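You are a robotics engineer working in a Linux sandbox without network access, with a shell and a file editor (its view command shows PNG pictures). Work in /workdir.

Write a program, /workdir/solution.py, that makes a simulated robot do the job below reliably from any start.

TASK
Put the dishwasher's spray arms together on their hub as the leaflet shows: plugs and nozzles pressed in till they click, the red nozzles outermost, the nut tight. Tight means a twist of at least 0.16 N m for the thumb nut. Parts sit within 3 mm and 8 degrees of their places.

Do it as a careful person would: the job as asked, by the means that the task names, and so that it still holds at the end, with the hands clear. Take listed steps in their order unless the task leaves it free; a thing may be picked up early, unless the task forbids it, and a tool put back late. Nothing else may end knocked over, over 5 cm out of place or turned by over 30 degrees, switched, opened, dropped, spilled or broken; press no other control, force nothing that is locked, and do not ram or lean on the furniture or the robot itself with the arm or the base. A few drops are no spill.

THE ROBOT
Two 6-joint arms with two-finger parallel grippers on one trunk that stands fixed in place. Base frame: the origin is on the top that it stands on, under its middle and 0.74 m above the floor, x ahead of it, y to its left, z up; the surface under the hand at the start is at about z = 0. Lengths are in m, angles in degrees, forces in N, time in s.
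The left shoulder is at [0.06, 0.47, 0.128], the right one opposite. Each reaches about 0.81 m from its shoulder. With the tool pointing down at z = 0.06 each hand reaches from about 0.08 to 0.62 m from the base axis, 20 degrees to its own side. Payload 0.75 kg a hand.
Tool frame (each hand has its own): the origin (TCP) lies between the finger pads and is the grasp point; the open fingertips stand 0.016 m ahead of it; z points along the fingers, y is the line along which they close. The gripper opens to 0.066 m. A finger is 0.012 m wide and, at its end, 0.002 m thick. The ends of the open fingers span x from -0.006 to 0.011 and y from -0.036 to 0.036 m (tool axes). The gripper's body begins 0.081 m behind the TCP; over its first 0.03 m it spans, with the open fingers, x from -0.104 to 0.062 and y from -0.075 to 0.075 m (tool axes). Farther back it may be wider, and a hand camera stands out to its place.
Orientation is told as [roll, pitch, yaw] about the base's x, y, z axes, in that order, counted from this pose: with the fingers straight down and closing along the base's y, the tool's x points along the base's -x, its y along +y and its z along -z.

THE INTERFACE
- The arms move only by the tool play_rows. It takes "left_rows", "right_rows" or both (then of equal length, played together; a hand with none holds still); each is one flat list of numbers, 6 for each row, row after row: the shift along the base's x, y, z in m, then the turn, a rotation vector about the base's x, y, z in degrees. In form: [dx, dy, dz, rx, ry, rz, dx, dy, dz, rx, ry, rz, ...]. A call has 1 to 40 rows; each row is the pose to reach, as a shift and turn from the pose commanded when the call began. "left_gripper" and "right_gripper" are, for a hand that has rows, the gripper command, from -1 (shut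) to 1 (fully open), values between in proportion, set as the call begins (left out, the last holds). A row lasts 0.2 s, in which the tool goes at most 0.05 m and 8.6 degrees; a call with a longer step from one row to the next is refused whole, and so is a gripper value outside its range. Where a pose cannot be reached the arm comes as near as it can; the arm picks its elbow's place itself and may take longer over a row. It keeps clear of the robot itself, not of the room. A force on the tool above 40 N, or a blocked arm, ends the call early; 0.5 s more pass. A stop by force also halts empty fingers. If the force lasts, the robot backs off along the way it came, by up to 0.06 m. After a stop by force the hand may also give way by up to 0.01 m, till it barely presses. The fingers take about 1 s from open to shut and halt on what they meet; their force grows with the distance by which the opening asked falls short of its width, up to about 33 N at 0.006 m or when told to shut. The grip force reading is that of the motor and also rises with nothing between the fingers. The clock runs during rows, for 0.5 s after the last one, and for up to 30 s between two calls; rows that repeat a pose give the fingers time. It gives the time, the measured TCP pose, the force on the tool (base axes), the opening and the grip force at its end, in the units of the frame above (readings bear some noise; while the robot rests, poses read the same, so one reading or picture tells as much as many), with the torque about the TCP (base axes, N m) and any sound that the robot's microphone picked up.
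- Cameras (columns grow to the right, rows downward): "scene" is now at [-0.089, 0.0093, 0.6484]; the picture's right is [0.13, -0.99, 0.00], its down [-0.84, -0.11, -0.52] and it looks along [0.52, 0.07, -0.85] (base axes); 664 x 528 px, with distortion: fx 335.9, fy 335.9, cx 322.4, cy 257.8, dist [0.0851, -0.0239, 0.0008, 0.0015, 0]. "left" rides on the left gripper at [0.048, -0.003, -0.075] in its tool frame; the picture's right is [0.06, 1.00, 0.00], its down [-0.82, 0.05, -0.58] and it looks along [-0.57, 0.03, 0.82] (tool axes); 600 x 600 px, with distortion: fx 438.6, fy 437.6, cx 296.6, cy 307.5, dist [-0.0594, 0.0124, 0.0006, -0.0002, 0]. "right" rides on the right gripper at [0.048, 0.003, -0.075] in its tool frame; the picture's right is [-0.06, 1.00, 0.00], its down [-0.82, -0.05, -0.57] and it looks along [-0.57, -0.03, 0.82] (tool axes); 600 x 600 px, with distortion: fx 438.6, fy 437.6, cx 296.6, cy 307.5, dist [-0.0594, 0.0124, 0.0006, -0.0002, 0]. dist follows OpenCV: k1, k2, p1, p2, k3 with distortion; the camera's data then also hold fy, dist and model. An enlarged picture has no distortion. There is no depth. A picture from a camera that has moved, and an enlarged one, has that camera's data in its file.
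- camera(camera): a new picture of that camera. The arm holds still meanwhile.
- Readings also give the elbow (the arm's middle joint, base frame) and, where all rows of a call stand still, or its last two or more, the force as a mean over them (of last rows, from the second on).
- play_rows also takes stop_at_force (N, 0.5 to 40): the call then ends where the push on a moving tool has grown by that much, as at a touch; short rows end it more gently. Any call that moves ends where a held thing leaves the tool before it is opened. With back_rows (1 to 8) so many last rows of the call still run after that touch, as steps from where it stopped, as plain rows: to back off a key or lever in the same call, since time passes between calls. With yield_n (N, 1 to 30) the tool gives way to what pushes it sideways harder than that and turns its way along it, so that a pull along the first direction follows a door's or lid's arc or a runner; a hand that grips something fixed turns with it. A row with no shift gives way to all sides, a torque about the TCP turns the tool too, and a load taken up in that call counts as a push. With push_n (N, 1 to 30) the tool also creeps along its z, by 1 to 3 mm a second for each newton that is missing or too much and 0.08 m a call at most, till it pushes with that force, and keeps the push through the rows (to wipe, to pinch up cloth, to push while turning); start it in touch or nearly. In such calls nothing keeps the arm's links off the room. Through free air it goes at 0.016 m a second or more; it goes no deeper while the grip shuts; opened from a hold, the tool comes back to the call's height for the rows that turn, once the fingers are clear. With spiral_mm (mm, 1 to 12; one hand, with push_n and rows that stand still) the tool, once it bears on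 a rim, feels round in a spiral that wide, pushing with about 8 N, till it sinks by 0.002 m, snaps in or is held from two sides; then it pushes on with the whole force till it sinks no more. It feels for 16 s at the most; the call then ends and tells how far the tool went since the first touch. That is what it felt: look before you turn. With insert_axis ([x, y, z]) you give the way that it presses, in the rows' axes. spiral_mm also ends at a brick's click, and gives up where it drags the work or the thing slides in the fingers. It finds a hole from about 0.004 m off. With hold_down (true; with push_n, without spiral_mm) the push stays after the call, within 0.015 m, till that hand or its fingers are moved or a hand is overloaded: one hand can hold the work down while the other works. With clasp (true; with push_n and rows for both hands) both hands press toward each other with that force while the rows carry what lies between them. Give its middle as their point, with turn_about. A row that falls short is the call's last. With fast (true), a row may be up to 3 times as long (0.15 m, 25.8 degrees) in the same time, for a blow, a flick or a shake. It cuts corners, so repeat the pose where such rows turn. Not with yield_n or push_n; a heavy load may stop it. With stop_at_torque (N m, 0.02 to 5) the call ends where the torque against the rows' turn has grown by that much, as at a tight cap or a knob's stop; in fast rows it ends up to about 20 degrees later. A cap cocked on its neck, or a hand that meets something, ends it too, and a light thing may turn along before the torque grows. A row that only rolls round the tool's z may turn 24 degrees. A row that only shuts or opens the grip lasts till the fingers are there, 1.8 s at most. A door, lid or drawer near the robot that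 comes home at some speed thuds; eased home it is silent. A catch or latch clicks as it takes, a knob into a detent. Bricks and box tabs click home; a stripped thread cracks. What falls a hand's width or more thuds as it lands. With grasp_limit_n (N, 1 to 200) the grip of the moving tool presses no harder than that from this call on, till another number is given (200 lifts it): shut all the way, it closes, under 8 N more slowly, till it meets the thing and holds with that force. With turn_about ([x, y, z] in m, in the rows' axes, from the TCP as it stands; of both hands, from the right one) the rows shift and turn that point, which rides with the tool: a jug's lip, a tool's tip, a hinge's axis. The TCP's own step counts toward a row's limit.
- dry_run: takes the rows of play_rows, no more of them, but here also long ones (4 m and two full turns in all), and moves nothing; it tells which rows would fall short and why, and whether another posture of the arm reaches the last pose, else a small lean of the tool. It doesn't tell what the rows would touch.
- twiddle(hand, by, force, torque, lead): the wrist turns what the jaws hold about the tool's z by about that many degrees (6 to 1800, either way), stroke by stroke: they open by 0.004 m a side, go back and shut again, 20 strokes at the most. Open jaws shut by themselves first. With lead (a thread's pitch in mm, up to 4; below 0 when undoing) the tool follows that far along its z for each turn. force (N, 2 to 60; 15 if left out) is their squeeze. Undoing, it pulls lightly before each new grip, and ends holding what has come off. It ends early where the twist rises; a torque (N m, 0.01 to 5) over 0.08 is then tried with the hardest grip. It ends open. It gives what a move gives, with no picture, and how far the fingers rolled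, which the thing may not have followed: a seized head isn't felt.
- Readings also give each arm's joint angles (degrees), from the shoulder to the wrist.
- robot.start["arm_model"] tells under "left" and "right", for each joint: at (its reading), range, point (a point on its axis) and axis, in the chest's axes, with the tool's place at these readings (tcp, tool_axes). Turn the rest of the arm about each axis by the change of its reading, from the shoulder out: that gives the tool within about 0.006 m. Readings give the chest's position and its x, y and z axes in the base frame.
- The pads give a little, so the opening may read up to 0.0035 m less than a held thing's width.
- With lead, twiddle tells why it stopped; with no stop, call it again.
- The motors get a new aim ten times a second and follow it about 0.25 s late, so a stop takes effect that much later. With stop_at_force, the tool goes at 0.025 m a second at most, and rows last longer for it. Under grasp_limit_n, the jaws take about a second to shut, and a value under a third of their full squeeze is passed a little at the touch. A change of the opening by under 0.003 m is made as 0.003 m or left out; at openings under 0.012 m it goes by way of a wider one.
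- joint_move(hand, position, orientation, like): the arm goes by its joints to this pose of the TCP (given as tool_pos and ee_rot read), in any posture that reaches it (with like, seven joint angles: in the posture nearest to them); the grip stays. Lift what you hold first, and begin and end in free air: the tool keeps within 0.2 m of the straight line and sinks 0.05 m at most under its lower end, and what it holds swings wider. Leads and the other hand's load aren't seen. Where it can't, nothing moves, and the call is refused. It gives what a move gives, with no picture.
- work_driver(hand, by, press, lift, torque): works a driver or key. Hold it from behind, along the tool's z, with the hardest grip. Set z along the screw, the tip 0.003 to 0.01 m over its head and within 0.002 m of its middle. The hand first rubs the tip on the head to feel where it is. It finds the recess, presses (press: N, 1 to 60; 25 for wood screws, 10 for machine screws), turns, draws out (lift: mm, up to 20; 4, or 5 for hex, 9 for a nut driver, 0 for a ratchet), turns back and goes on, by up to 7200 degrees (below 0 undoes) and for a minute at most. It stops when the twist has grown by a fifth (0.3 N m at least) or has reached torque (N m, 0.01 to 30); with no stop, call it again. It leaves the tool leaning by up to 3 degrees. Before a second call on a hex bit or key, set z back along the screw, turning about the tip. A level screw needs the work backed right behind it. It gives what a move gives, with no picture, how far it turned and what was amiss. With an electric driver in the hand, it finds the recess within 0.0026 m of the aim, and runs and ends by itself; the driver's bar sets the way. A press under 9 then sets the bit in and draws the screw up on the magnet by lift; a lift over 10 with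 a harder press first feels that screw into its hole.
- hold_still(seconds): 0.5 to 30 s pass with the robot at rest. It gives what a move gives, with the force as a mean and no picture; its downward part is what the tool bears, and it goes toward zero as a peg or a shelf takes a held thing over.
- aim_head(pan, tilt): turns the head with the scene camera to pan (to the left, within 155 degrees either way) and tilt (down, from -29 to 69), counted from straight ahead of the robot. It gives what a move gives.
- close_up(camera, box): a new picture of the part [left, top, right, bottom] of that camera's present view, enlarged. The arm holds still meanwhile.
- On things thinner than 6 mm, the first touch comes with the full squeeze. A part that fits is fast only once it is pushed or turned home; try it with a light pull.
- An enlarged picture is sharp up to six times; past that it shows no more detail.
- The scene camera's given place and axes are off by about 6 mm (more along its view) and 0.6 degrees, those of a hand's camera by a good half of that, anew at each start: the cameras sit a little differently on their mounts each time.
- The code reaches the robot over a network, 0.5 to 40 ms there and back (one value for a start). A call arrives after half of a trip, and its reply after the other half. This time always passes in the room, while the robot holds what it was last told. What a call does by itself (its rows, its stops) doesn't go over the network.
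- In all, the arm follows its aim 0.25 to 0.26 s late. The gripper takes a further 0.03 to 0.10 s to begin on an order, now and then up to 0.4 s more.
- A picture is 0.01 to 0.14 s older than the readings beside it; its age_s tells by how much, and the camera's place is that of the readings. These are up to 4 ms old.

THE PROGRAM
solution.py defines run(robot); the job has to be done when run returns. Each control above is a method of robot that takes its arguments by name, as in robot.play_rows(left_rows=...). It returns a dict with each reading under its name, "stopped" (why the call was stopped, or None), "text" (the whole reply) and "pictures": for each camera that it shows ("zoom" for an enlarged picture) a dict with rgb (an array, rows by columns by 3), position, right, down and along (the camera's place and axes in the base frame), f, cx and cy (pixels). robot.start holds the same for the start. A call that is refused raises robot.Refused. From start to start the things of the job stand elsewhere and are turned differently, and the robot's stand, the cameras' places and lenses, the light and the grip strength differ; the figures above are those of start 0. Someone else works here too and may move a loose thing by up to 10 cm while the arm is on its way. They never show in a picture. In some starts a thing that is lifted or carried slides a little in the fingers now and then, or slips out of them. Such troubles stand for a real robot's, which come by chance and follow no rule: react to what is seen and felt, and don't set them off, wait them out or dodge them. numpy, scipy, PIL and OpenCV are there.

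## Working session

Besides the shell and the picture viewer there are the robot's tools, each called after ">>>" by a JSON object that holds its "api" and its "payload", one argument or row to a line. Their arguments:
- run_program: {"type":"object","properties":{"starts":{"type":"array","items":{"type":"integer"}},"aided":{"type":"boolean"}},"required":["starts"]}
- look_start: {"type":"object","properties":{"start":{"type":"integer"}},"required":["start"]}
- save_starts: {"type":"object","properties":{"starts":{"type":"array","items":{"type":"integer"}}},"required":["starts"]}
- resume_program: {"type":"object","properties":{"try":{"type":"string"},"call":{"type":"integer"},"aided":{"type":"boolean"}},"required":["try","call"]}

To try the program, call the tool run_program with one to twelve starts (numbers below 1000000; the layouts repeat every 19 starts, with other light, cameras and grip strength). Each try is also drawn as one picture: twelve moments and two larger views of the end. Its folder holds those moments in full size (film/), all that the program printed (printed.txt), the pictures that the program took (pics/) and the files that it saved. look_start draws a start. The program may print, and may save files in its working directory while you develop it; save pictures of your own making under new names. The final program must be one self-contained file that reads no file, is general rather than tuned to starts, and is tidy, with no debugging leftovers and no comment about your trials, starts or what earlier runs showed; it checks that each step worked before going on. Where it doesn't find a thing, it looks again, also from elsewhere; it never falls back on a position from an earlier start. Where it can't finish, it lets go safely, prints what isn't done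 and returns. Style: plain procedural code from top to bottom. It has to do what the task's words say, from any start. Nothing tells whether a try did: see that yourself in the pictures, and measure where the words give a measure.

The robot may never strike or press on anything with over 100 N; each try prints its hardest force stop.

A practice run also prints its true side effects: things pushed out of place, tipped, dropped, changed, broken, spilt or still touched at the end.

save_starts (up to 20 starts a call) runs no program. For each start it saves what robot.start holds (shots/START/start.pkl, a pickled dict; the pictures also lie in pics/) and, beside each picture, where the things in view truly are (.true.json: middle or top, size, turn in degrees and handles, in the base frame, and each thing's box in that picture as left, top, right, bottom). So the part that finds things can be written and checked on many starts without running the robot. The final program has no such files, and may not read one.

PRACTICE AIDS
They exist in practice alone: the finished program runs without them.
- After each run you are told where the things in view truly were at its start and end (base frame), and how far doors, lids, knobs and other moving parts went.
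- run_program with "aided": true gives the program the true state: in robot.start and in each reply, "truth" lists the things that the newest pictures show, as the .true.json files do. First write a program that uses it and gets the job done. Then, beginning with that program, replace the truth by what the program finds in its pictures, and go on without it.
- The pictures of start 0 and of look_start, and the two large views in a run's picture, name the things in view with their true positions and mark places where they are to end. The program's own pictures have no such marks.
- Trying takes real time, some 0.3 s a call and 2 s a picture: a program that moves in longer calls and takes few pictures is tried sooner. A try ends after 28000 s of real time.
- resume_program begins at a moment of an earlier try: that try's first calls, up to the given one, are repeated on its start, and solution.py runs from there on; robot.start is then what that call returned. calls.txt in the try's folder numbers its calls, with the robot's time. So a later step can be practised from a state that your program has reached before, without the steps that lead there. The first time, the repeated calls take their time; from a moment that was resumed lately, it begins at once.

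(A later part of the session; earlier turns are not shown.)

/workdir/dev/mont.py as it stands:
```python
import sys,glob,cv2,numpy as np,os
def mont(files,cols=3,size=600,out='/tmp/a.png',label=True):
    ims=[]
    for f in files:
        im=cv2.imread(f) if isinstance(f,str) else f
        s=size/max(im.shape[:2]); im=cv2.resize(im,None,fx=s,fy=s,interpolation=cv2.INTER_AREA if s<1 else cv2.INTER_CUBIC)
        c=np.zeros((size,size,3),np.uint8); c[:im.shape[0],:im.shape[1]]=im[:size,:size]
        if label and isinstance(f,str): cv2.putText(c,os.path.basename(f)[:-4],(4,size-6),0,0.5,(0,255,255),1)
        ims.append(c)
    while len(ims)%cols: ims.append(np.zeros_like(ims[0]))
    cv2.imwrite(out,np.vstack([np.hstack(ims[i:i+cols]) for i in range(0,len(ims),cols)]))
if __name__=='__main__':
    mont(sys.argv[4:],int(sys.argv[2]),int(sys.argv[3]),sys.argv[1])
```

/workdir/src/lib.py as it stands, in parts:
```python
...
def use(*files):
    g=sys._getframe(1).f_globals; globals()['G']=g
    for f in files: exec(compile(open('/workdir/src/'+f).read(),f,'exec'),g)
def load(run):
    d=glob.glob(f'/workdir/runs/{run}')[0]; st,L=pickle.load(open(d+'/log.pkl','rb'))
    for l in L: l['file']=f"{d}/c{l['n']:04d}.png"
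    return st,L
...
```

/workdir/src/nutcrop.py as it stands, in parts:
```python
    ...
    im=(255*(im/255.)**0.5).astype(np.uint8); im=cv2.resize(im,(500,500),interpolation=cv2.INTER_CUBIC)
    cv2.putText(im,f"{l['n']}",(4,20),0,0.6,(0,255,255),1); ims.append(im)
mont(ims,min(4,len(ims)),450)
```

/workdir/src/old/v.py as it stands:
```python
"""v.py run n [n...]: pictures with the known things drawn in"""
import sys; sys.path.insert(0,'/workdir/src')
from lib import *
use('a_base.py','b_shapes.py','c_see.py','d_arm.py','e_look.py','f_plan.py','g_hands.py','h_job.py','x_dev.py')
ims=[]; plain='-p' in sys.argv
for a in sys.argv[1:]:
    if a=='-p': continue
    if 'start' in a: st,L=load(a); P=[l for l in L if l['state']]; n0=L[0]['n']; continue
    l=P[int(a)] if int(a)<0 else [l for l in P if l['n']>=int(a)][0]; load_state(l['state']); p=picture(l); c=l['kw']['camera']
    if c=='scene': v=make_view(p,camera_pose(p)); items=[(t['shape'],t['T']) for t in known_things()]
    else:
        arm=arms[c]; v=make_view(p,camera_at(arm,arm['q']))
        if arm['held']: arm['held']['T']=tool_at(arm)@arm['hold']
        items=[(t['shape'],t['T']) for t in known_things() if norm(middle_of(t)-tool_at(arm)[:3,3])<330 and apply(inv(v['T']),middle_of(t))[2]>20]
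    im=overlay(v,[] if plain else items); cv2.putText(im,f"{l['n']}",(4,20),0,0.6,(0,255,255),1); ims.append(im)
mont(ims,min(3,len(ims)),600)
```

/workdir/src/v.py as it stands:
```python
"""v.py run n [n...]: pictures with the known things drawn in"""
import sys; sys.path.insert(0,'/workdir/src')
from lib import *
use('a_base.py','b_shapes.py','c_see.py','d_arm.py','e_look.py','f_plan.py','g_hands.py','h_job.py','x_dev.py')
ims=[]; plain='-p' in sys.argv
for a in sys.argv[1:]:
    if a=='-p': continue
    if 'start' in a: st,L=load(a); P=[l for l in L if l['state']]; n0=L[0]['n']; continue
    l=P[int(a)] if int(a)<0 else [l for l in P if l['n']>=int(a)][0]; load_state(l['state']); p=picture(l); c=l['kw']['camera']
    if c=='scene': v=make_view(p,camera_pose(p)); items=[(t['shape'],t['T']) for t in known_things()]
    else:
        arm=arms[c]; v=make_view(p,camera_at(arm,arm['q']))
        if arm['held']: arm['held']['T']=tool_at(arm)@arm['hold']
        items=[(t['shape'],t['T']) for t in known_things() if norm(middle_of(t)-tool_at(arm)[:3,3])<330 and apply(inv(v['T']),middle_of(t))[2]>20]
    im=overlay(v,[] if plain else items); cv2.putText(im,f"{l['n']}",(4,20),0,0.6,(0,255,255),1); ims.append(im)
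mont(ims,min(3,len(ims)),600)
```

```bash
cd /workdir; sed 's/  */ /g; s/np.float64//g' runs/025_start13/notes.txt | grep -v "survey\|turn \|twist\|settle\|width\|spot white" | cut -c1-105 | head -130
```

```text
restored /workdir/runs/024_start13/cp_0418.pkl
 [0] grip white nozzle right 0.14 ((0.0), array([-54.97, 7.15, 121.19, 0.46, 52.15, 4.96]))
 [10] hold [-0.27 -0.01 0.59 -0.51 0.32 -0. ] 0.98 54 (0, 0, 0, 0, 0, 0)
 [10] spot narrow arm [0.12 0.11 0.71] [-0.96 1.09 -0.14] 0.91 155
 [14] hold [ 0.07 0.01 -0.14 0.05 0.19 -0. ] 0.98 54 (0, 0, 0, 0, 0, 0)
 [14] follow narrow arm [ 0.29 -0.03 -0.8 ] [-0.82 0.25 -0.15] 0.89 123
 [14] lined up 0.37 0.02
 [17] press 8 [-0.02 0.02 -0.1 ] [2.7, 4.2, 9.2] 15.7
 [18] press 12 [-0.2 -0.2 -1.2] [-0.4, 0.0, 7.9] 15.7
 [19] press 16 [-0.2 0.14 -3.29] [-2.0, -4.4, 14.6] 15.7
 [20] press 20 [-0.53 -0.41 -3.41] [4.1, 6.8, 18.4] 15.7
 [21] ['heard: snap']
 [21] press 24 [-0.54 -0.62 -7.85] [-0.9, -1.3, 21.9] 15.7
 [23] hold [-0.01 -0.04 -0.45 -0.05 -1.48 0.02] 0.9 47 (0, 0, 0, 0, 0, 0)
 [23] follow narrow arm [ 0.56 -0.18 0.12] [-0.1 -0.02 1.03] 0.9 97
 [23] started [0.09 0.16 1.17] 10.1
 [28] spot narrow arm [ 0.11 0.08 -0.33] [-0.2 -0.09 0.18] 0.92 150
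 [28] inspect white nozzle [-0.12 -0.1 1.45 1.42 0.67 0. ] 0.91 73
 [28] == white nozzle: call 446 t 682.2
 [28] grip white nozzle right 0.29 ((0.0), array([-22.52, 8.22, 119.68, 0.46, 52.59, 7.39]))
 [38] hold [-0.36 0.12 0.49 0.17 0.61 -0. ] 0.98 54 (0, 0, 0, 0, 0, 0)
 [38] spot narrow arm [-0.81 -0.49 0.71] [-0.22 -0.07 0.28] 0.83 131
 [45] hold [-0.02 -0. 0.08 -0.04 -0.31 0. ] 0.95 52 (0, 0, 0, 0, 0, 0)
 [45] follow narrow arm [0.12 0.1 0.37] [ 1.08 -0.82 -0.39] 0.93 114
 [45] lined up 0.61 -0.88
 [48] press 8 [-0.24 -0.44 0.01] [0.7, 0.7, 5.5] 15.7
 [49] press 12 [-0.31 -0.8 -1.11] [-0.9, 0.0, 4.4] 15.7
 [50] press 16 [ 0.15 -0.16 -3.18] [-0.1, -1.8, 15.3] 15.7
 [51] press 20 [-0.29 -0.72 -3.12] [-0.8, -1.5, 14.0] 15.7
 [52] ['heard: snap']
 [52] press 24 [-0.2 -0.73 -8.08] [-1.0, -6.2, 19.0] 15.7
 [54] hold [ 0.11 0.06 -0.74 0.5 -0.52 -0. ] 0.9 47 (0, 0, 0, 0, 0, 0)
 [54] follow narrow arm [-0.46 0.19 0.49] [0.25 0.05 0.43] 0.9 88
 [54] started [ 0.17 -0.33 0.78] 10.1
 [59] spot narrow arm [-0.08 -0.04 -0.54] [-0.35 0.21 -0.39] 0.93 157
 [59] inspect white nozzle [ 0.18 -0.51 1.19 -1.51 0.51 -0. ] 0.88 70
 [59] == white nozzle: call 477 t 730.2
 [59] grip white nozzle right 0.07 ((0.0), array([-42.85, -0.72, 131.58, 0.46, 49.63, 2. ]))
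 [69] hold [-0.28 -0.06 0.49 -0.9 0.4 -0. ] 0.96 54 (0, 0, 0, 0, 0, 0)
 [69] spot narrow arm [ 1.13 0.59 -1.08] [-0.2 -0.02 0.03] 0.84 120
 [73] hold [ 0.03 0.03 -0.04 0.24 -0.03 -0. ] 0.95 53 (0, 0, 0, 0, 0, 0)
 [73] follow narrow arm [-0.23 0.33 -0.37] [-0.15 0.09 -0.28] 0.88 87
 [73] lined up 0.5 -1.02
 [76] press 8 [ 0.23 0.34 -0.21] [3.1, 6.6, 11.8] 15.7
 [77] press 12 [ 0.33 0.42 -0.7 ] [-0.5, -2.2, 12.8] 15.7
 [78] press 16 [ 0.23 0.41 -0.7 ] [0.1, -1.7, 12.3] 15.7
 [79] press 20 [ 0.44 0.61 -2.3 ] [3.3, 4.6, 23.6] 15.7
 [80] press 24 [-0.22 -0.39 -3.8 ] [2.2, 3.3, 21.1] 15.7
 [81] press 28 [ -0.41 -0.33 -13.42] [0.6, -1.6, 19.4] 15.7
 [82] press 32 [ -0.59 -1.06 -14.38] [6.7, 7.6, 31.6] 15.7
Trying again, as the white nozzle cannot be made out between the fingers.
 [84] == trouble: call 502 t 768.5
 [91] hold [-0.36 1.15 -5.98 0.08 -2.43 0.03] 0.51 27 (-4, 0, -4, 0, -12, 0)
 [91] spot narrow arm [ 4.68 -0.08 0.54] [-0.49 -0.42 -0.29] 0.85 126
 [95] hold [ 1.34 -0.02 -1.92 0.48 -1.64 0.05] 0.51 26 (-4, 0, -4, 0, -12, 0)
 [95] follow narrow arm [ 0.18 -0.13 0.41] [-0.06 0.46 -0.02] 0.89 79
 [95] lined up 0.87 0.96
 [97] hold [ 2.01 0.03 -2.63 -1.24 -12.04 -0.2 ] 0.52 26 (-4, 0, -4, 0, -12, 0)
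 [97] follow narrow arm [-0.19 0.23 0.01] [-0.41 0.08 -0.05] 0.91 82
 [97] lined up 2.6 3.46
 [99] hold [ 0.77 0.07 -0.33 -0.29 9.11 0.03] 0.51 24 (-4, 0, -4, 0, -12, 0)
 [99] follow narrow arm [ 0.05 -0.14 1.47] [ 1.42 -0.11 0.1 ] 0.85 62
 [99] lined up 3.33 2.43
Trying again, as the white nozzle cannot be made out between the fingers.
 [104] == trouble: call 522 t 797.2
 [107] hold [-0.57 -1.33 1.18 -0.63 13.89 -0.07] 0.53 31 (-4, 0, -4, 0, -12, 0)
 [117] grip white nozzle right 2.07 ((11.999999999999972), array([ -42.5 , 11.48, 115.99, -9.23, 43.37, -
 [129] hold [-0.06 0.23 0.51 0.65 0.11 0.14] 0.98 50 (0, 0, 0, 0, 0, 0)
 [129] spot narrow arm [ 4.86 -0.39 1.01] [ 0.18 0.32 -0.46] 0.78 128
 [134] hold [-0.02 0.01 0.02 0.2 -0.02 0.04] 0.98 51 (0, 0, 0, 0, 0, 0)
 [134] follow narrow arm [ 0.03 -0.19 0.43] [-0.18 -0.1 0.33] 0.91 96
 [134] lined up 0.39 -0.3
 [137] press 8 [ 0.1 -0. -0.1] [-1.7, -1.6, 4.1] 15.7
 [138] press 12 [ 0.8 1.16 -1.84] [1.4, 3.6, 9.6] 15.7
 [139] press 16 [ 0.82 1.48 -4.05] [0.2, 1.7, 14.9] 15.7
 [140] press 20 [ 1.37 1.74 -5.28] [-0.6, -0.8, 18.0] 15.7
 [141] ['heard: snap']
 [141] press 24 [ 2.1 2.19 -9.86] [-2.3, -3.4, 22.2] 15.5
 [143] hold [ 0.19 -0.09 -0.58 -0.68 -0.16 -0.15] 0.98 42 (0, 0, 0, 0, 0, 0)
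 [143] follow narrow arm [-0.18 -0.21 -0.34] [0.54 0.66 0.06] 0.92 67
 [143] started [-0.12 0.02 1.09] 10.1
 [148] spot narrow arm [0.75 0.19 0.09] [ 0.22 -0.31 0.65] 0.74 91
 [148] inspect white nozzle [ 1.01 0.73 3.14 1.58 0.67 -0. ] 0.91 72
 [152] press 8 [-0.37 -0.99 -2.68] [-2.4, -3.2, 1.5] 0.0
 [153] press 12 [-0.29 -0.81 -3.61] [1.7, 2.7, 8.9] 0.0
 [154] press 16 [ 0.08 -0.35 -4.29] [-0.6, -0.3, 17.5] 0.0
 [155] press 20 [-0.48 -0.85 -4.42] [0.1, 0.8, 16.1] 0.0
 [156] press 24 [-0.04 -0.82 -5. ] [-5.4, -8.1, 22.0] 0.0
 [157] press 28 [ 0.78 0.28 -5.5 ] [-0.2, -2.3, 29.6] 0.0
 [158] press 32 [-0.16 -0.87 -6. ] [5.1, 8.9, 33.2] 0.0
 [161] spot narrow arm [-0.27 -0.06 0.47] [-0.03 0.24 0.05] 0.77 98
 [161] inspect white nozzle [ 0.8 0.58 2.23 0.92 1.47 -0. ] 0.94 75
Trying again, as the white nozzle did not click home.
 [161] == trouble: call 579 t 901.6
 [169] spot narrow arm [ 4.79 -0.46 1.16] [-0.45 0.21 -0.44] 0.83 119
 [169] inspect white nozzle [-0.01 0.22 0.93 0.12 0.94 -0. ] 0.87 69
 [175] press 8 [ 0.09 -0.1 -0.5 ] [-2.1, -3.5, 4.6] 0.0
 [176] press 12 [ 0.12 -0.02 -1.2 ] [-1.4, -0.7, 9.7] 0.0
 [177] press 16 [ 0.34 0. -1.61] [1.5, 0.7, 16.1] 0.0
 [178] press 20 [ 0.51 0.53 -1.88] [-3.5, -3.6, 20.1] 0.0
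 [179] press 24 [-0.29 -0.72 -2.02] [3.4, 6.1, 23.4] 0.0
 [180] press 28 [-0.03 -0.62 -2.5 ] [-1.9, -2.3, 27.5] 0.0
 [181] press 32 [ 0.76 0.12 -2.61] [1.8, 1.9, 31.8] 0.0
 [184] spot narrow arm [-0.02 0.1 -0.01] [-0.06 0.02 -0.73] 0.91 119
 [184] inspect white nozzle [ 0.1 0.23 1.11 -0.05 0.37 0. ] 0.98 78
 [184] == white nozzle: call 602 t 944.3
 [184] grip white nozzle right 40 None
 [184] grip white nozzle left 40 None
 [184] rests [6.07 6.08 1.9 1.92 1.95 1.97 1.98 2.01 2.02 2.04 2.16 2.28]
 [194] hold [ 0.35 0.08 -0.1 -0. 1.04 0. ] 0.71 49 (0, 0, 0, 0, 0, 0)
 [199] grip white nozzle right 7.8 ((44.0), array([-31.88, 33.85, 92.57, -20.5 , 93.49, 154.51]))
 [211] hold [ 0.23 0.11 -0.27 0.05 1.36 0.05] 0.92 47 (0, 0, 0, 0, 0, 0)
 [211] spot narrow arm [-0.15 -0.33 0.11] [ 0.62 -0.48 -0.33] 0.97 147
 [215] hold [ 0.15 0.01 -0.27 -0.02 0.07 -0.02] 0.88 45 (0, 0, 0, 0, 0, 0)
 [215] follow narrow arm [0.51 0.09 0.66] [ 0.25 -0.08 0.5 ] 0.73 48
 [215] lined up 0.5 -0.45
 [218] press 8 [-1.49 -2.63 -1.53] [1.1, -0.3, 7.9] 15.7
 [219] press 12 [-1.42 -2.42 -2.64] [0.9, 1.8, 19.8] 15.7
 [220] press 16 [-2.17 -3.38 -3.95] [0.6, 1.3, 23.9] 15.7
 [221] press 20 [-3.24 -4.73 -6.36] [0.7, 3.8, 29.4] 15.7
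 [222] press 24 [-3.47 -5.05 -7.1 ] [2.2, 4.6, 37.1] 15.7
 [223] STOP stopped in row 3 (right hand): the force on the tool passed its limit at 42 N (the readings a
Trying again, as the right arm was stopped: stopped in row 3 (right hand): the force on the tool passed i
 [223] == trouble: call 641 t 1018.6
 [231] hold [ 0.35 0.02 -0.22 0.25 2.05 0.25] 0.88 44 (0, 0, 0, 0, 0, 0)
 [231] spot narrow arm [ 4.54 -1.38 1.01] [ 0.06 -0.25 -1.64] 0.99 133
 [236] hold [ 0.18 -0. -0.3 0.08 -0.36 0.07] 0.88 44 (0, 0, 0, 0, 0, 0)
 [236] follow narrow arm [0.07 0.83 1.26] [ 0.28 -0.21 0.29] 0.72 51
 [236] lined up 0.32 -0.55
 [239] press 8 [-1.03 -1.91 -1.37] [0.6, 2.4, 7.9] 15.7
```

```bash
cd /workdir; sed 's/  */ /g; s/np.float64//g' runs/025_start13/notes.txt | grep -v "survey [wr]\|twist\|settle\|width\|spot white" | cut -c1-105 | sed -n '/\[239\]/,$p' | head -30; python3 src/v.py -p 025_start13 73 84 211 215 236 252
```

```text
 [239] press 8 [-1.03 -1.91 -1.37] [0.6, 2.4, 7.9] 15.7
 [240] press 12 [-1.14 -2.66 -2.83] [1.0, 1.0, 18.6] 15.7
 [241] press 16 [-1.57 -3.49 -4.08] [1.4, 5.4, 27.0] 15.7
 [242] press 20 [-2.63 -4.83 -5.88] [-0.4, 3.8, 29.7] 15.7
 [243] press 24 [-2.86 -5.37 -6.64] [0.4, 2.8, 34.4] 15.7
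 [244] STOP stopped in row 4 (right hand): the force on the tool passed its limit at 47 N (the readings a
Trying again, as the right arm was stopped: stopped in row 4 (right hand): the force on the tool passed i
 [244] == trouble: call 662 t 1057.3
 [246] ['heard: thud']
 [249] hold [ 0.41 0.07 4.26 0.31 -8.24 0.17] 0.79 41 (0, 0, 4, 0, 0, 0)
 [259] survey hub 0.77 [264.61 -94.44 0. ] 0.0
 [259] turn narrow arm 70.5 0.12
 [259] turn wide arm 30.0 0.22
 [259] grip white nozzle right 0.72 ((0.0), array([-27.92, 16.28, 107.65, 0.46, 56.56, 1.99]))
 [271] hold [-0.34 0.04 0.25 0.28 0.15 0. ] 0.93 50 (0, 0, 0, 0, 0, 0)
 [271] spot narrow arm [ 6.59 14.42 -0.65] [ 0.06 -0.18 -3.84] 0.34 42
Trying again, as the narrow arm is not where it was.
 [271] == trouble: call 689 t 1116.7
 [276] survey hub 0
 [276] turn narrow arm -7.5 0.1
 [276] turn wide arm -9.0 0.2
 [278] hold [ 0.02 0.03 -0.03 -0.08 0.04 0. ] 0.94 51 (0, 0, 0, 0, 0, 0)
 [278] spot narrow arm [-1.9 13.6 1.42] [-0.55 0.05 -1.68] 0.37 53
Trying again, as the narrow arm is not where it was.
 [278] == trouble: call 696 t 1130.2
 [281] hold [ 0.56 -0.03 0.09 -0.41 0.07 -0. ] 0.98 55 (0, 0, 0, 0, 0, 0)
 [291] survey hub 0
 [291] turn narrow arm -36.0 0.11
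 [291] turn wide arm -43.5 0.25
 [291] grip white nozzle right 0.17 ((0.0), array([-16.84, 15.53, 108.83, 0.46, 56.14, -1.92]))
```

View /tmp/a.png

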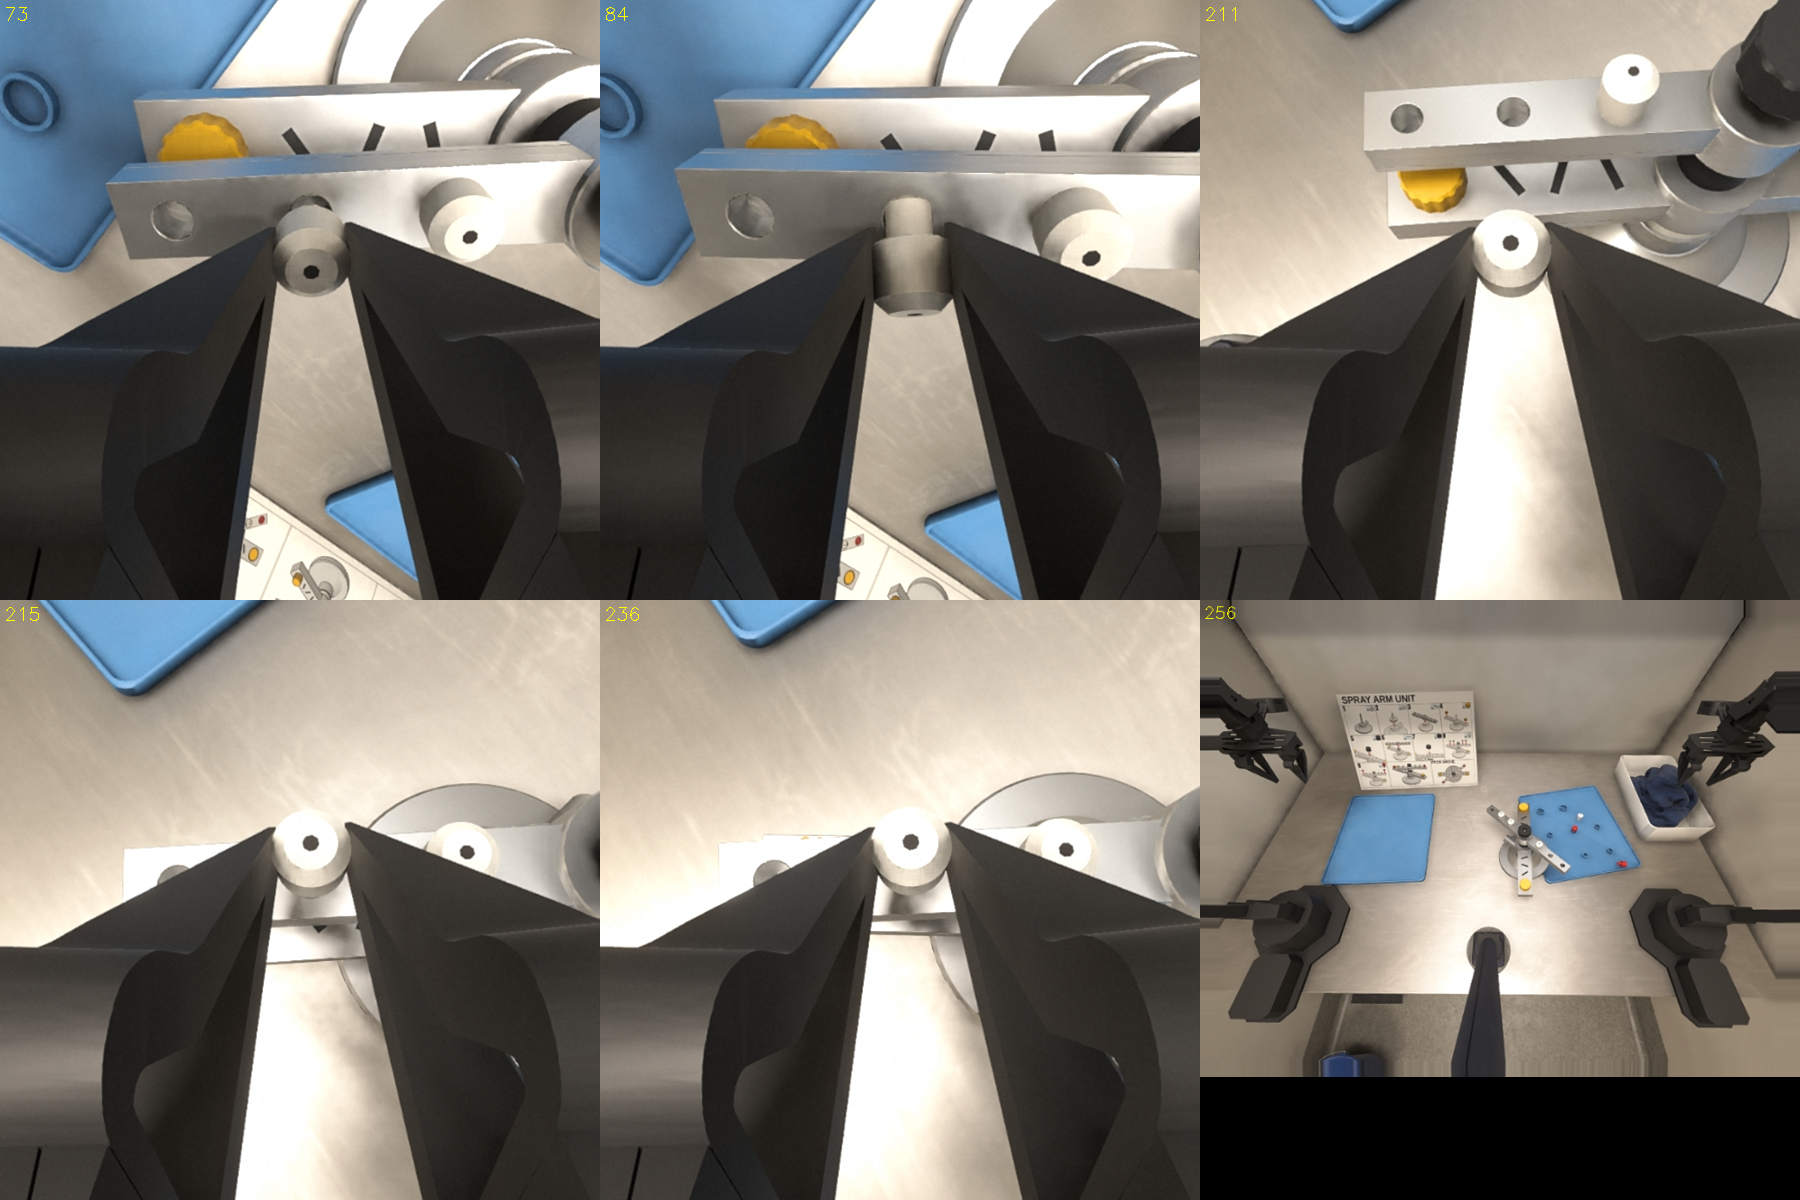

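```bash
cd /workdir; sed 's/  */ /g; s/np.float64//g' runs/024_start13/notes.txt | grep -v "survey [wr]\|twist\|settle\|width\|spot white" | cut -c1-105 | sed -n '/\[491\] started/,$p' | head -24; cat > src/crop.py <<'E'
"""crop.py run n ... : enlarged middle of hand pictures"""
import sys; sys.path.insert(0,'/workdir/src')
from lib import *
import cv2, numpy as np
ims=[]
for a in sys.argv[1:]:
    if 'start' in a: st,L=load(a); P=[l for l in L if l['state']]; continue
    l=[l for l in P if l['n']>=int(a)][0]; im=cv2.imread(l['file'])[130:330,210:410]
    im=cv2.resize(im,(400,400),interpolation=cv2.INTER_CUBIC); cv2.putText(im,f"{l['n']}",(4,20),0,0.6,(0,255,255),1); ims.append(im)
mont(ims,min(4,len(ims)),400)
E
python3 src/crop.py 024_start13 182 185 218 221 235 238 360 363 479 482 488 491
```

```text
 [491] started [ 0.62 -1.15 8.04] 10.1
 [494] hold [-0.02 -0.01 0.06 -0.08 -0.31 -0. ] 0.98 51 (0, 0, 0, 0, 0, 0)
 [494] spot narrow arm [ 0.83 -2.1 1.2 ] [-0.51 -0.47 1.85] 0.81 109
 [499] hold [ 0.05 0.03 -0.11 0.26 0.21 0.01] 0.94 49 (0, 0, 0, 0, 0, 0)
 [499] follow narrow arm [-0.34 0.26 1.07] [-0.04 -0.13 -0.22] 0.95 94
 [499] lined up 0.71 -1.16
 [502] hold [-0. -0.01 -0.02 -0.08 0.05 -0. ] 1.0 52 (0, 0, 0, 0, 0, 0)
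 [502] follow narrow arm [-1.02 1.44 -1.96] [ 0.18 0.26 -0.36] 0.83 72
 [502] started [ 1.16 -1.42 7.75] 10.1
 [505] hold [-0.05 -0.02 0.12 -0.17 -0.15 -0.01] 1.0 52 (0, 0, 0, 0, 0, 0)
 [505] spot narrow arm [ 0.16 -1.8 1.15] [-0.14 -0.58 1.29] 0.81 109
 [510] hold [ 0.06 0.03 -0.12 0.33 0.18 0.02] 0.96 50 (0, 0, 0, 0, 0, 0)
 [510] follow narrow arm [0.56 0.87 1.79] [ 0.36 0.19 -0.25] 0.8 78
 [510] lined up 0.75 -1.29
 [513] hold [-0.27 0.02 0.04 0.04 1.43 0.01] 1.0 52 (0, 0, 0, 0, 0, 0)
 [513] follow narrow arm [-0.65 1.49 -2.84] [0.03 0.27 0.39] 0.36 32
 [513] started [-0.52 -0.33 6.72] 10.1
 [515] ['heard: thud']
 [518] spot narrow arm [-0.02 -0.63 -0.93] [-0.75 0.11 3.25] 0.84 98
 [518] inspect white nozzle [-0.06 0.05 -0.65 0.35 0.36 -0. ] 0.21 14
Trying again, as the white nozzle is not on its seat.
 [518] == trouble: call 767 t 1274.0
 [524] survey hub 0.9 [255.57 -37.17 0. ] 0.0
 [524] turn narrow arm 1.5 0.22
```

View /tmp/a.png

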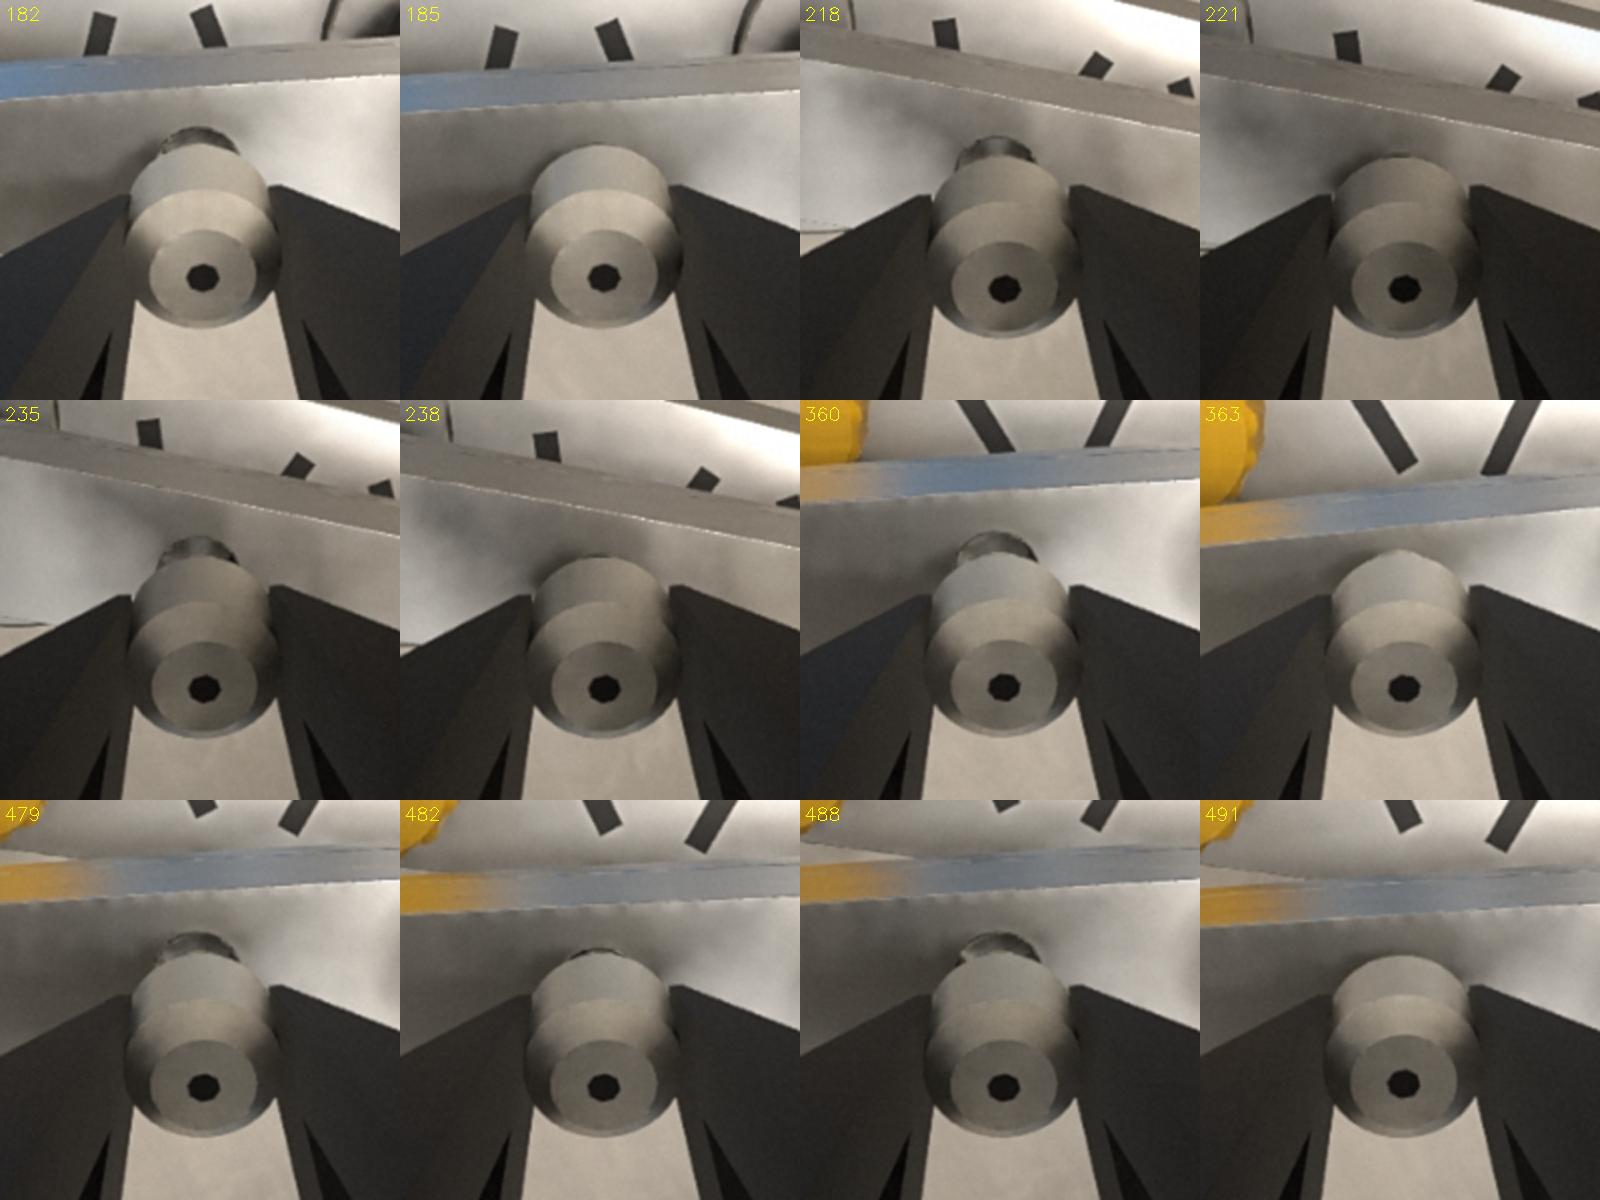

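```bash
cd /workdir; ls; wc -l src/*.py; cat src/a_base.py src/b_shapes.py
```

```text
__pycache__
dev
pics
runs
shots
solution.py
src
start0
    64 src/a_base.py
   107 src/b_shapes.py
   204 src/c_see.py
    10 src/crop.py
   273 src/d_arm.py
   268 src/e_look.py
     9 src/ed.py
   153 src/f_plan.py
   246 src/g_hands.py
   262 src/h_job.py
    14 src/hubfit.py
    62 src/lib.py
     7 src/mkcp.py
    14 src/nutcrop.py
    10 src/t1.py
    75 src/t10.py
    80 src/t10b.py
    17 src/t11.py
    19 src/t12.py
    23 src/t13.py
    32 src/t14.py
    26 src/t15.py
    11 src/t16.py
    11 src/t17.py
    23 src/t2.py
    14 src/t3.py
    12 src/t4.py
    19 src/t5.py
    20 src/t6.py
    16 src/t7.py
    17 src/t8.py
    13 src/t9.py
    16 src/v.py
    32 src/x_collect.py
    33 src/x_collect2.py
    50 src/x_dev.py
    16 src/x_e1.py
    21 src/x_e2.py
    16 src/x_e3.py
    10 src/x_main.py
  2325 total
"""Put the dishwasher's spray arms together on their hub.

Lengths are in mm, angles in degrees and poses are 4 x 4 matrices in the base frame.
"""
from contextlib import suppress

import cv2
import numpy as np
from numpy.linalg import inv, norm
from scipy.optimize import least_squares
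from scipy.spatial import KDTree
from scipy.spatial.transform import Rotation


class Trouble(Exception):
    """A step did not come out as it should."""


job = {}
arms = {}
things = []


# ---------------------------------------------------------------- geometry

def turn(x=0.0, y=0.0, z=0.0):
    return cv2.Rodrigues(np.radians([x, y, z]))[0]


def pose(place=(0, 0, 0), axes=np.eye(3)):
    T = np.eye(4)
    T[:3, :3], T[:3, 3] = axes, place
    return T


def nudge(change):
    return pose(change[:3], turn(*change[3:]))


def change_of(T):
    """The shift and rotation vector of a pose that is well short of a half turn."""
    axis = (T[[2, 0, 1], [1, 2, 0]] - T[[1, 2, 0], [2, 0, 1]]) / 2
    angle = np.arctan2(norm(axis), (T[0, 0] + T[1, 1] + T[2, 2] - 1) / 2)
    return np.concatenate([T[:3, 3], axis * np.degrees(angle) / max(norm(axis), 1e-12)])


def apply(T, points):
    return np.asarray(points, float) @ T[:3, :3].T + T[:3, 3]


def raised(T, height):
    return pose((0, 0, height)) @ T


def heading(vector):
    return np.degrees(np.arctan2(vector[1], vector[0]))


def wrap(angle, period=360):
    return (angle + period / 2) % period - period / 2


def tilt_of(T):
    return np.degrees(np.arccos(np.clip(T[2, 2], -1, 1)))


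# ---------------------------------------------------------------- what the parts look like

def make_shape(profile, rims=(), circles=(), faces=(), boxes=(), **facts):
    """A part that stands on its origin: a turned profile of (radius, height), more circles on
    its axis (rims) or elsewhere, flat outlines (faces) and solid boxes."""
    points, tangents = [], []
    for x, z, radius in [*[(0, z, radius) for radius, z in [*profile, *rims]], *circles]:
        ring = circle(1, count=int(np.clip(3 * radius, 12, 90)))
        points.append([x, 0, z] + radius * ring)
        tangents.append(np.cross([0, 0, 1], ring))
    for corners in faces:
        for a, b in zip(corners, np.roll(corners, 1, axis=0)):
            along, tangent = along_line(a, b)
            points.append(along)
            tangents.append(tangent)
    cones = [(*a, *b) for a, b in zip(profile, profile[1:]) if b[1] > a[1]]
    radius, height = np.max(profile, axis=0)
    solids = [np.vstack([circle(r0, z0), circle(r1, z1)]) for r0, z0, r1, z1 in cones]
    solids += [np.array(np.meshgrid(*zip(low, high))).reshape(3, -1).T for low, high in boxes]
    return dict(points=np.vstack(points), tangents=np.vstack(tangents), cones=cones, boxes=boxes, solids=solids,
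                radius=radius, height=height, step=np.clip(radius / 12, 1.5, 3)) | facts


def circle(radius, z=0, count=16):
    angles = np.linspace(0, 2 * np.pi, count, endpoint=False)
    return np.c_[radius * np.cos(angles), radius * np.sin(angles), np.full(count, z)]


def along_line(a, b):
    length = norm(b - a)
    count = int(np.clip(length / 1.5, 1, 60))
    parts = (np.arange(count)[:, None] + 0.5) / count
    return a + parts * (b - a), np.tile((b - a) / length, (count, 1))


def rectangle(length, width, x, z, angle=0):
    corners = np.array([[1, 1, 0], [-1, 1, 0], [-1, -1, 0], [1, -1, 0]]) * [length / 2, width / 2, 0]
    return apply(pose((x, 0, z), turn(z=angle)), corners)


def spray_arm(length, width, top, boss, holes, hole_radius, slots=(), **facts):
    return make_shape(
        [(boss[0], 0.4), boss], [(8.7, boss[1])],
        circles=[(side * x, top, hole_radius) for x in holes for side in (1, -1)],
        faces=[rectangle(length, width, 0, top)]
        + [rectangle(4, 18, side * x, top + 0.5, angle) for x, angle in slots for side in (1, -1)],
        boxes=[((-length / 2, -width / 2, 5), (length / 2, width / 2, top))],
        boss=make_shape([(boss[0], 0), boss], [(8.7, boss[1])], colour="steel", grip=boss[1]),
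        colour="steel", zone="left", **facts)


def push_fit(stem, head, rims=(), **facts):
    """A plug or nozzle, and its head alone, which is all that shows while it stands in a hole."""
    return make_shape(stem + head, rims, head=make_shape(head, rims, **facts), entry=head[0][1], zone="right", **facts)


def finger_corners(width, side):
    corners = np.array([[-25.25, 6.5, -50], [-1.7, 0.07, 16.33], [8.36, 0.07, 16.06],
                        [8.36, 1.6, 16.06], [21.3, 31.4, -50]])
    return (corners + [0, width / 2, 0]) * [1, side, 1]


def finger_shape(width):
    edges = [along_line(c[k], c[k + 1]) for c in (finger_corners(width, 1), finger_corners(width, -1))
             for k in (0, 1, 3)]
    return dict(points=np.vstack([e[0] for e in edges]), tangents=np.vstack([e[1] for e in edges]),
                cones=[], boxes=[], radius=30, grip=0)


NOZZLE = [(3.7, 0), (5.1, 1.5), (5.1, 10.1)], [(8.47, 10.1), (8.47, 21.65), (5.53, 24.9)], [(1.45, 24.9)]
HUB_FOOT = [(75, 3), (75, 11.7), (73, 13.6), (49.9, 13.6), (25.65, 29.2), (25.65, 49)]
SPINDLE = [(6.96, 49), (6.96, 128.6), (5.05, 130.8), (3.8, 130.8), (3.8, 143), (3, 144.8)]
SPINDLE_TOP, SPINDLE_STEP = 145, 130

# grip is the height of the middle of a grip on the part, tips that of the fingertips in it, entry how far
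# above its seat it first meets what it goes on, and ripple how far its rim waves in and out.
SHAPES = {
    "hub": make_shape(HUB_FOOT + SPINDLE, colour="steel", zone="middle", grip=0,
                      foot=make_shape(HUB_FOOT, colour="steel", zone="middle", grip=0)),
    "wide arm": spray_arm(280, 35.9, 21.8, (24.95, 27.7), [118], 9.15, [(42, 20), (64, -20), (86, 35)],
                          height=28, grip=15, tips=6),
    "narrow arm": spray_arm(270, 21.95, 18.8, (19.87, 21.66), [48, 84, 120], 5.28, height=22, grip=12, tips=4),
    "ring": make_shape([(23.9, 0.45), (23.9, 8.45)], [(7.25, 8.2)], colour="white", zone="left",
                       height=9, grip=5, tips=1.5, reversible=True),
    "spacer": make_shape([(15.86, 0.45), (15.86, 19.55)], [(8.68, 19.6)], colour="black", zone="left",
                         height=20, grip=10, tips=3, reversible=True),
    "nut": make_shape([(11, 0), (11, 7.4), (16.4, 7.4), (16.4, 18.05)], [(4.4, 18.05)], colour="black", zone="right",
                      height=19, grip=12, tips=6.5, entry=14, ripple=0.47),
    "plug": push_fit([(7.6, 0), (9, 1.5), (9, 10.9)], [(13.72, 10.9), (13.72, 22.26), (12.65, 23.9)],
                     colour="yellow", grip=17, tips=13),
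    "red nozzle": push_fit(*NOZZLE, colour="red", grip=16.5, tips=12.5),
    "white nozzle": push_fit(*NOZZLE, colour="white", grip=16.5, tips=12.5),
}

# The leaflet's order: each part, what it goes on, and its place along and above that.
LEAFLET = [
    ("ring", "hub", 0, 49),
    ("wide arm", "hub", 0, 58),
    *[("plug", "wide arm", x, 10.9) for x in (118, -118)],
    ("spacer", "hub", 0, 86),
    ("narrow arm", "hub", 0, 106),
    ("nut", "narrow arm", 0, 25),
    *[("white nozzle", "narrow arm", x, 8.7) for x in (48, -48, 84, -84)],
    *[("red nozzle", "narrow arm", x, 8.7) for x in (120, -120)],
]
```

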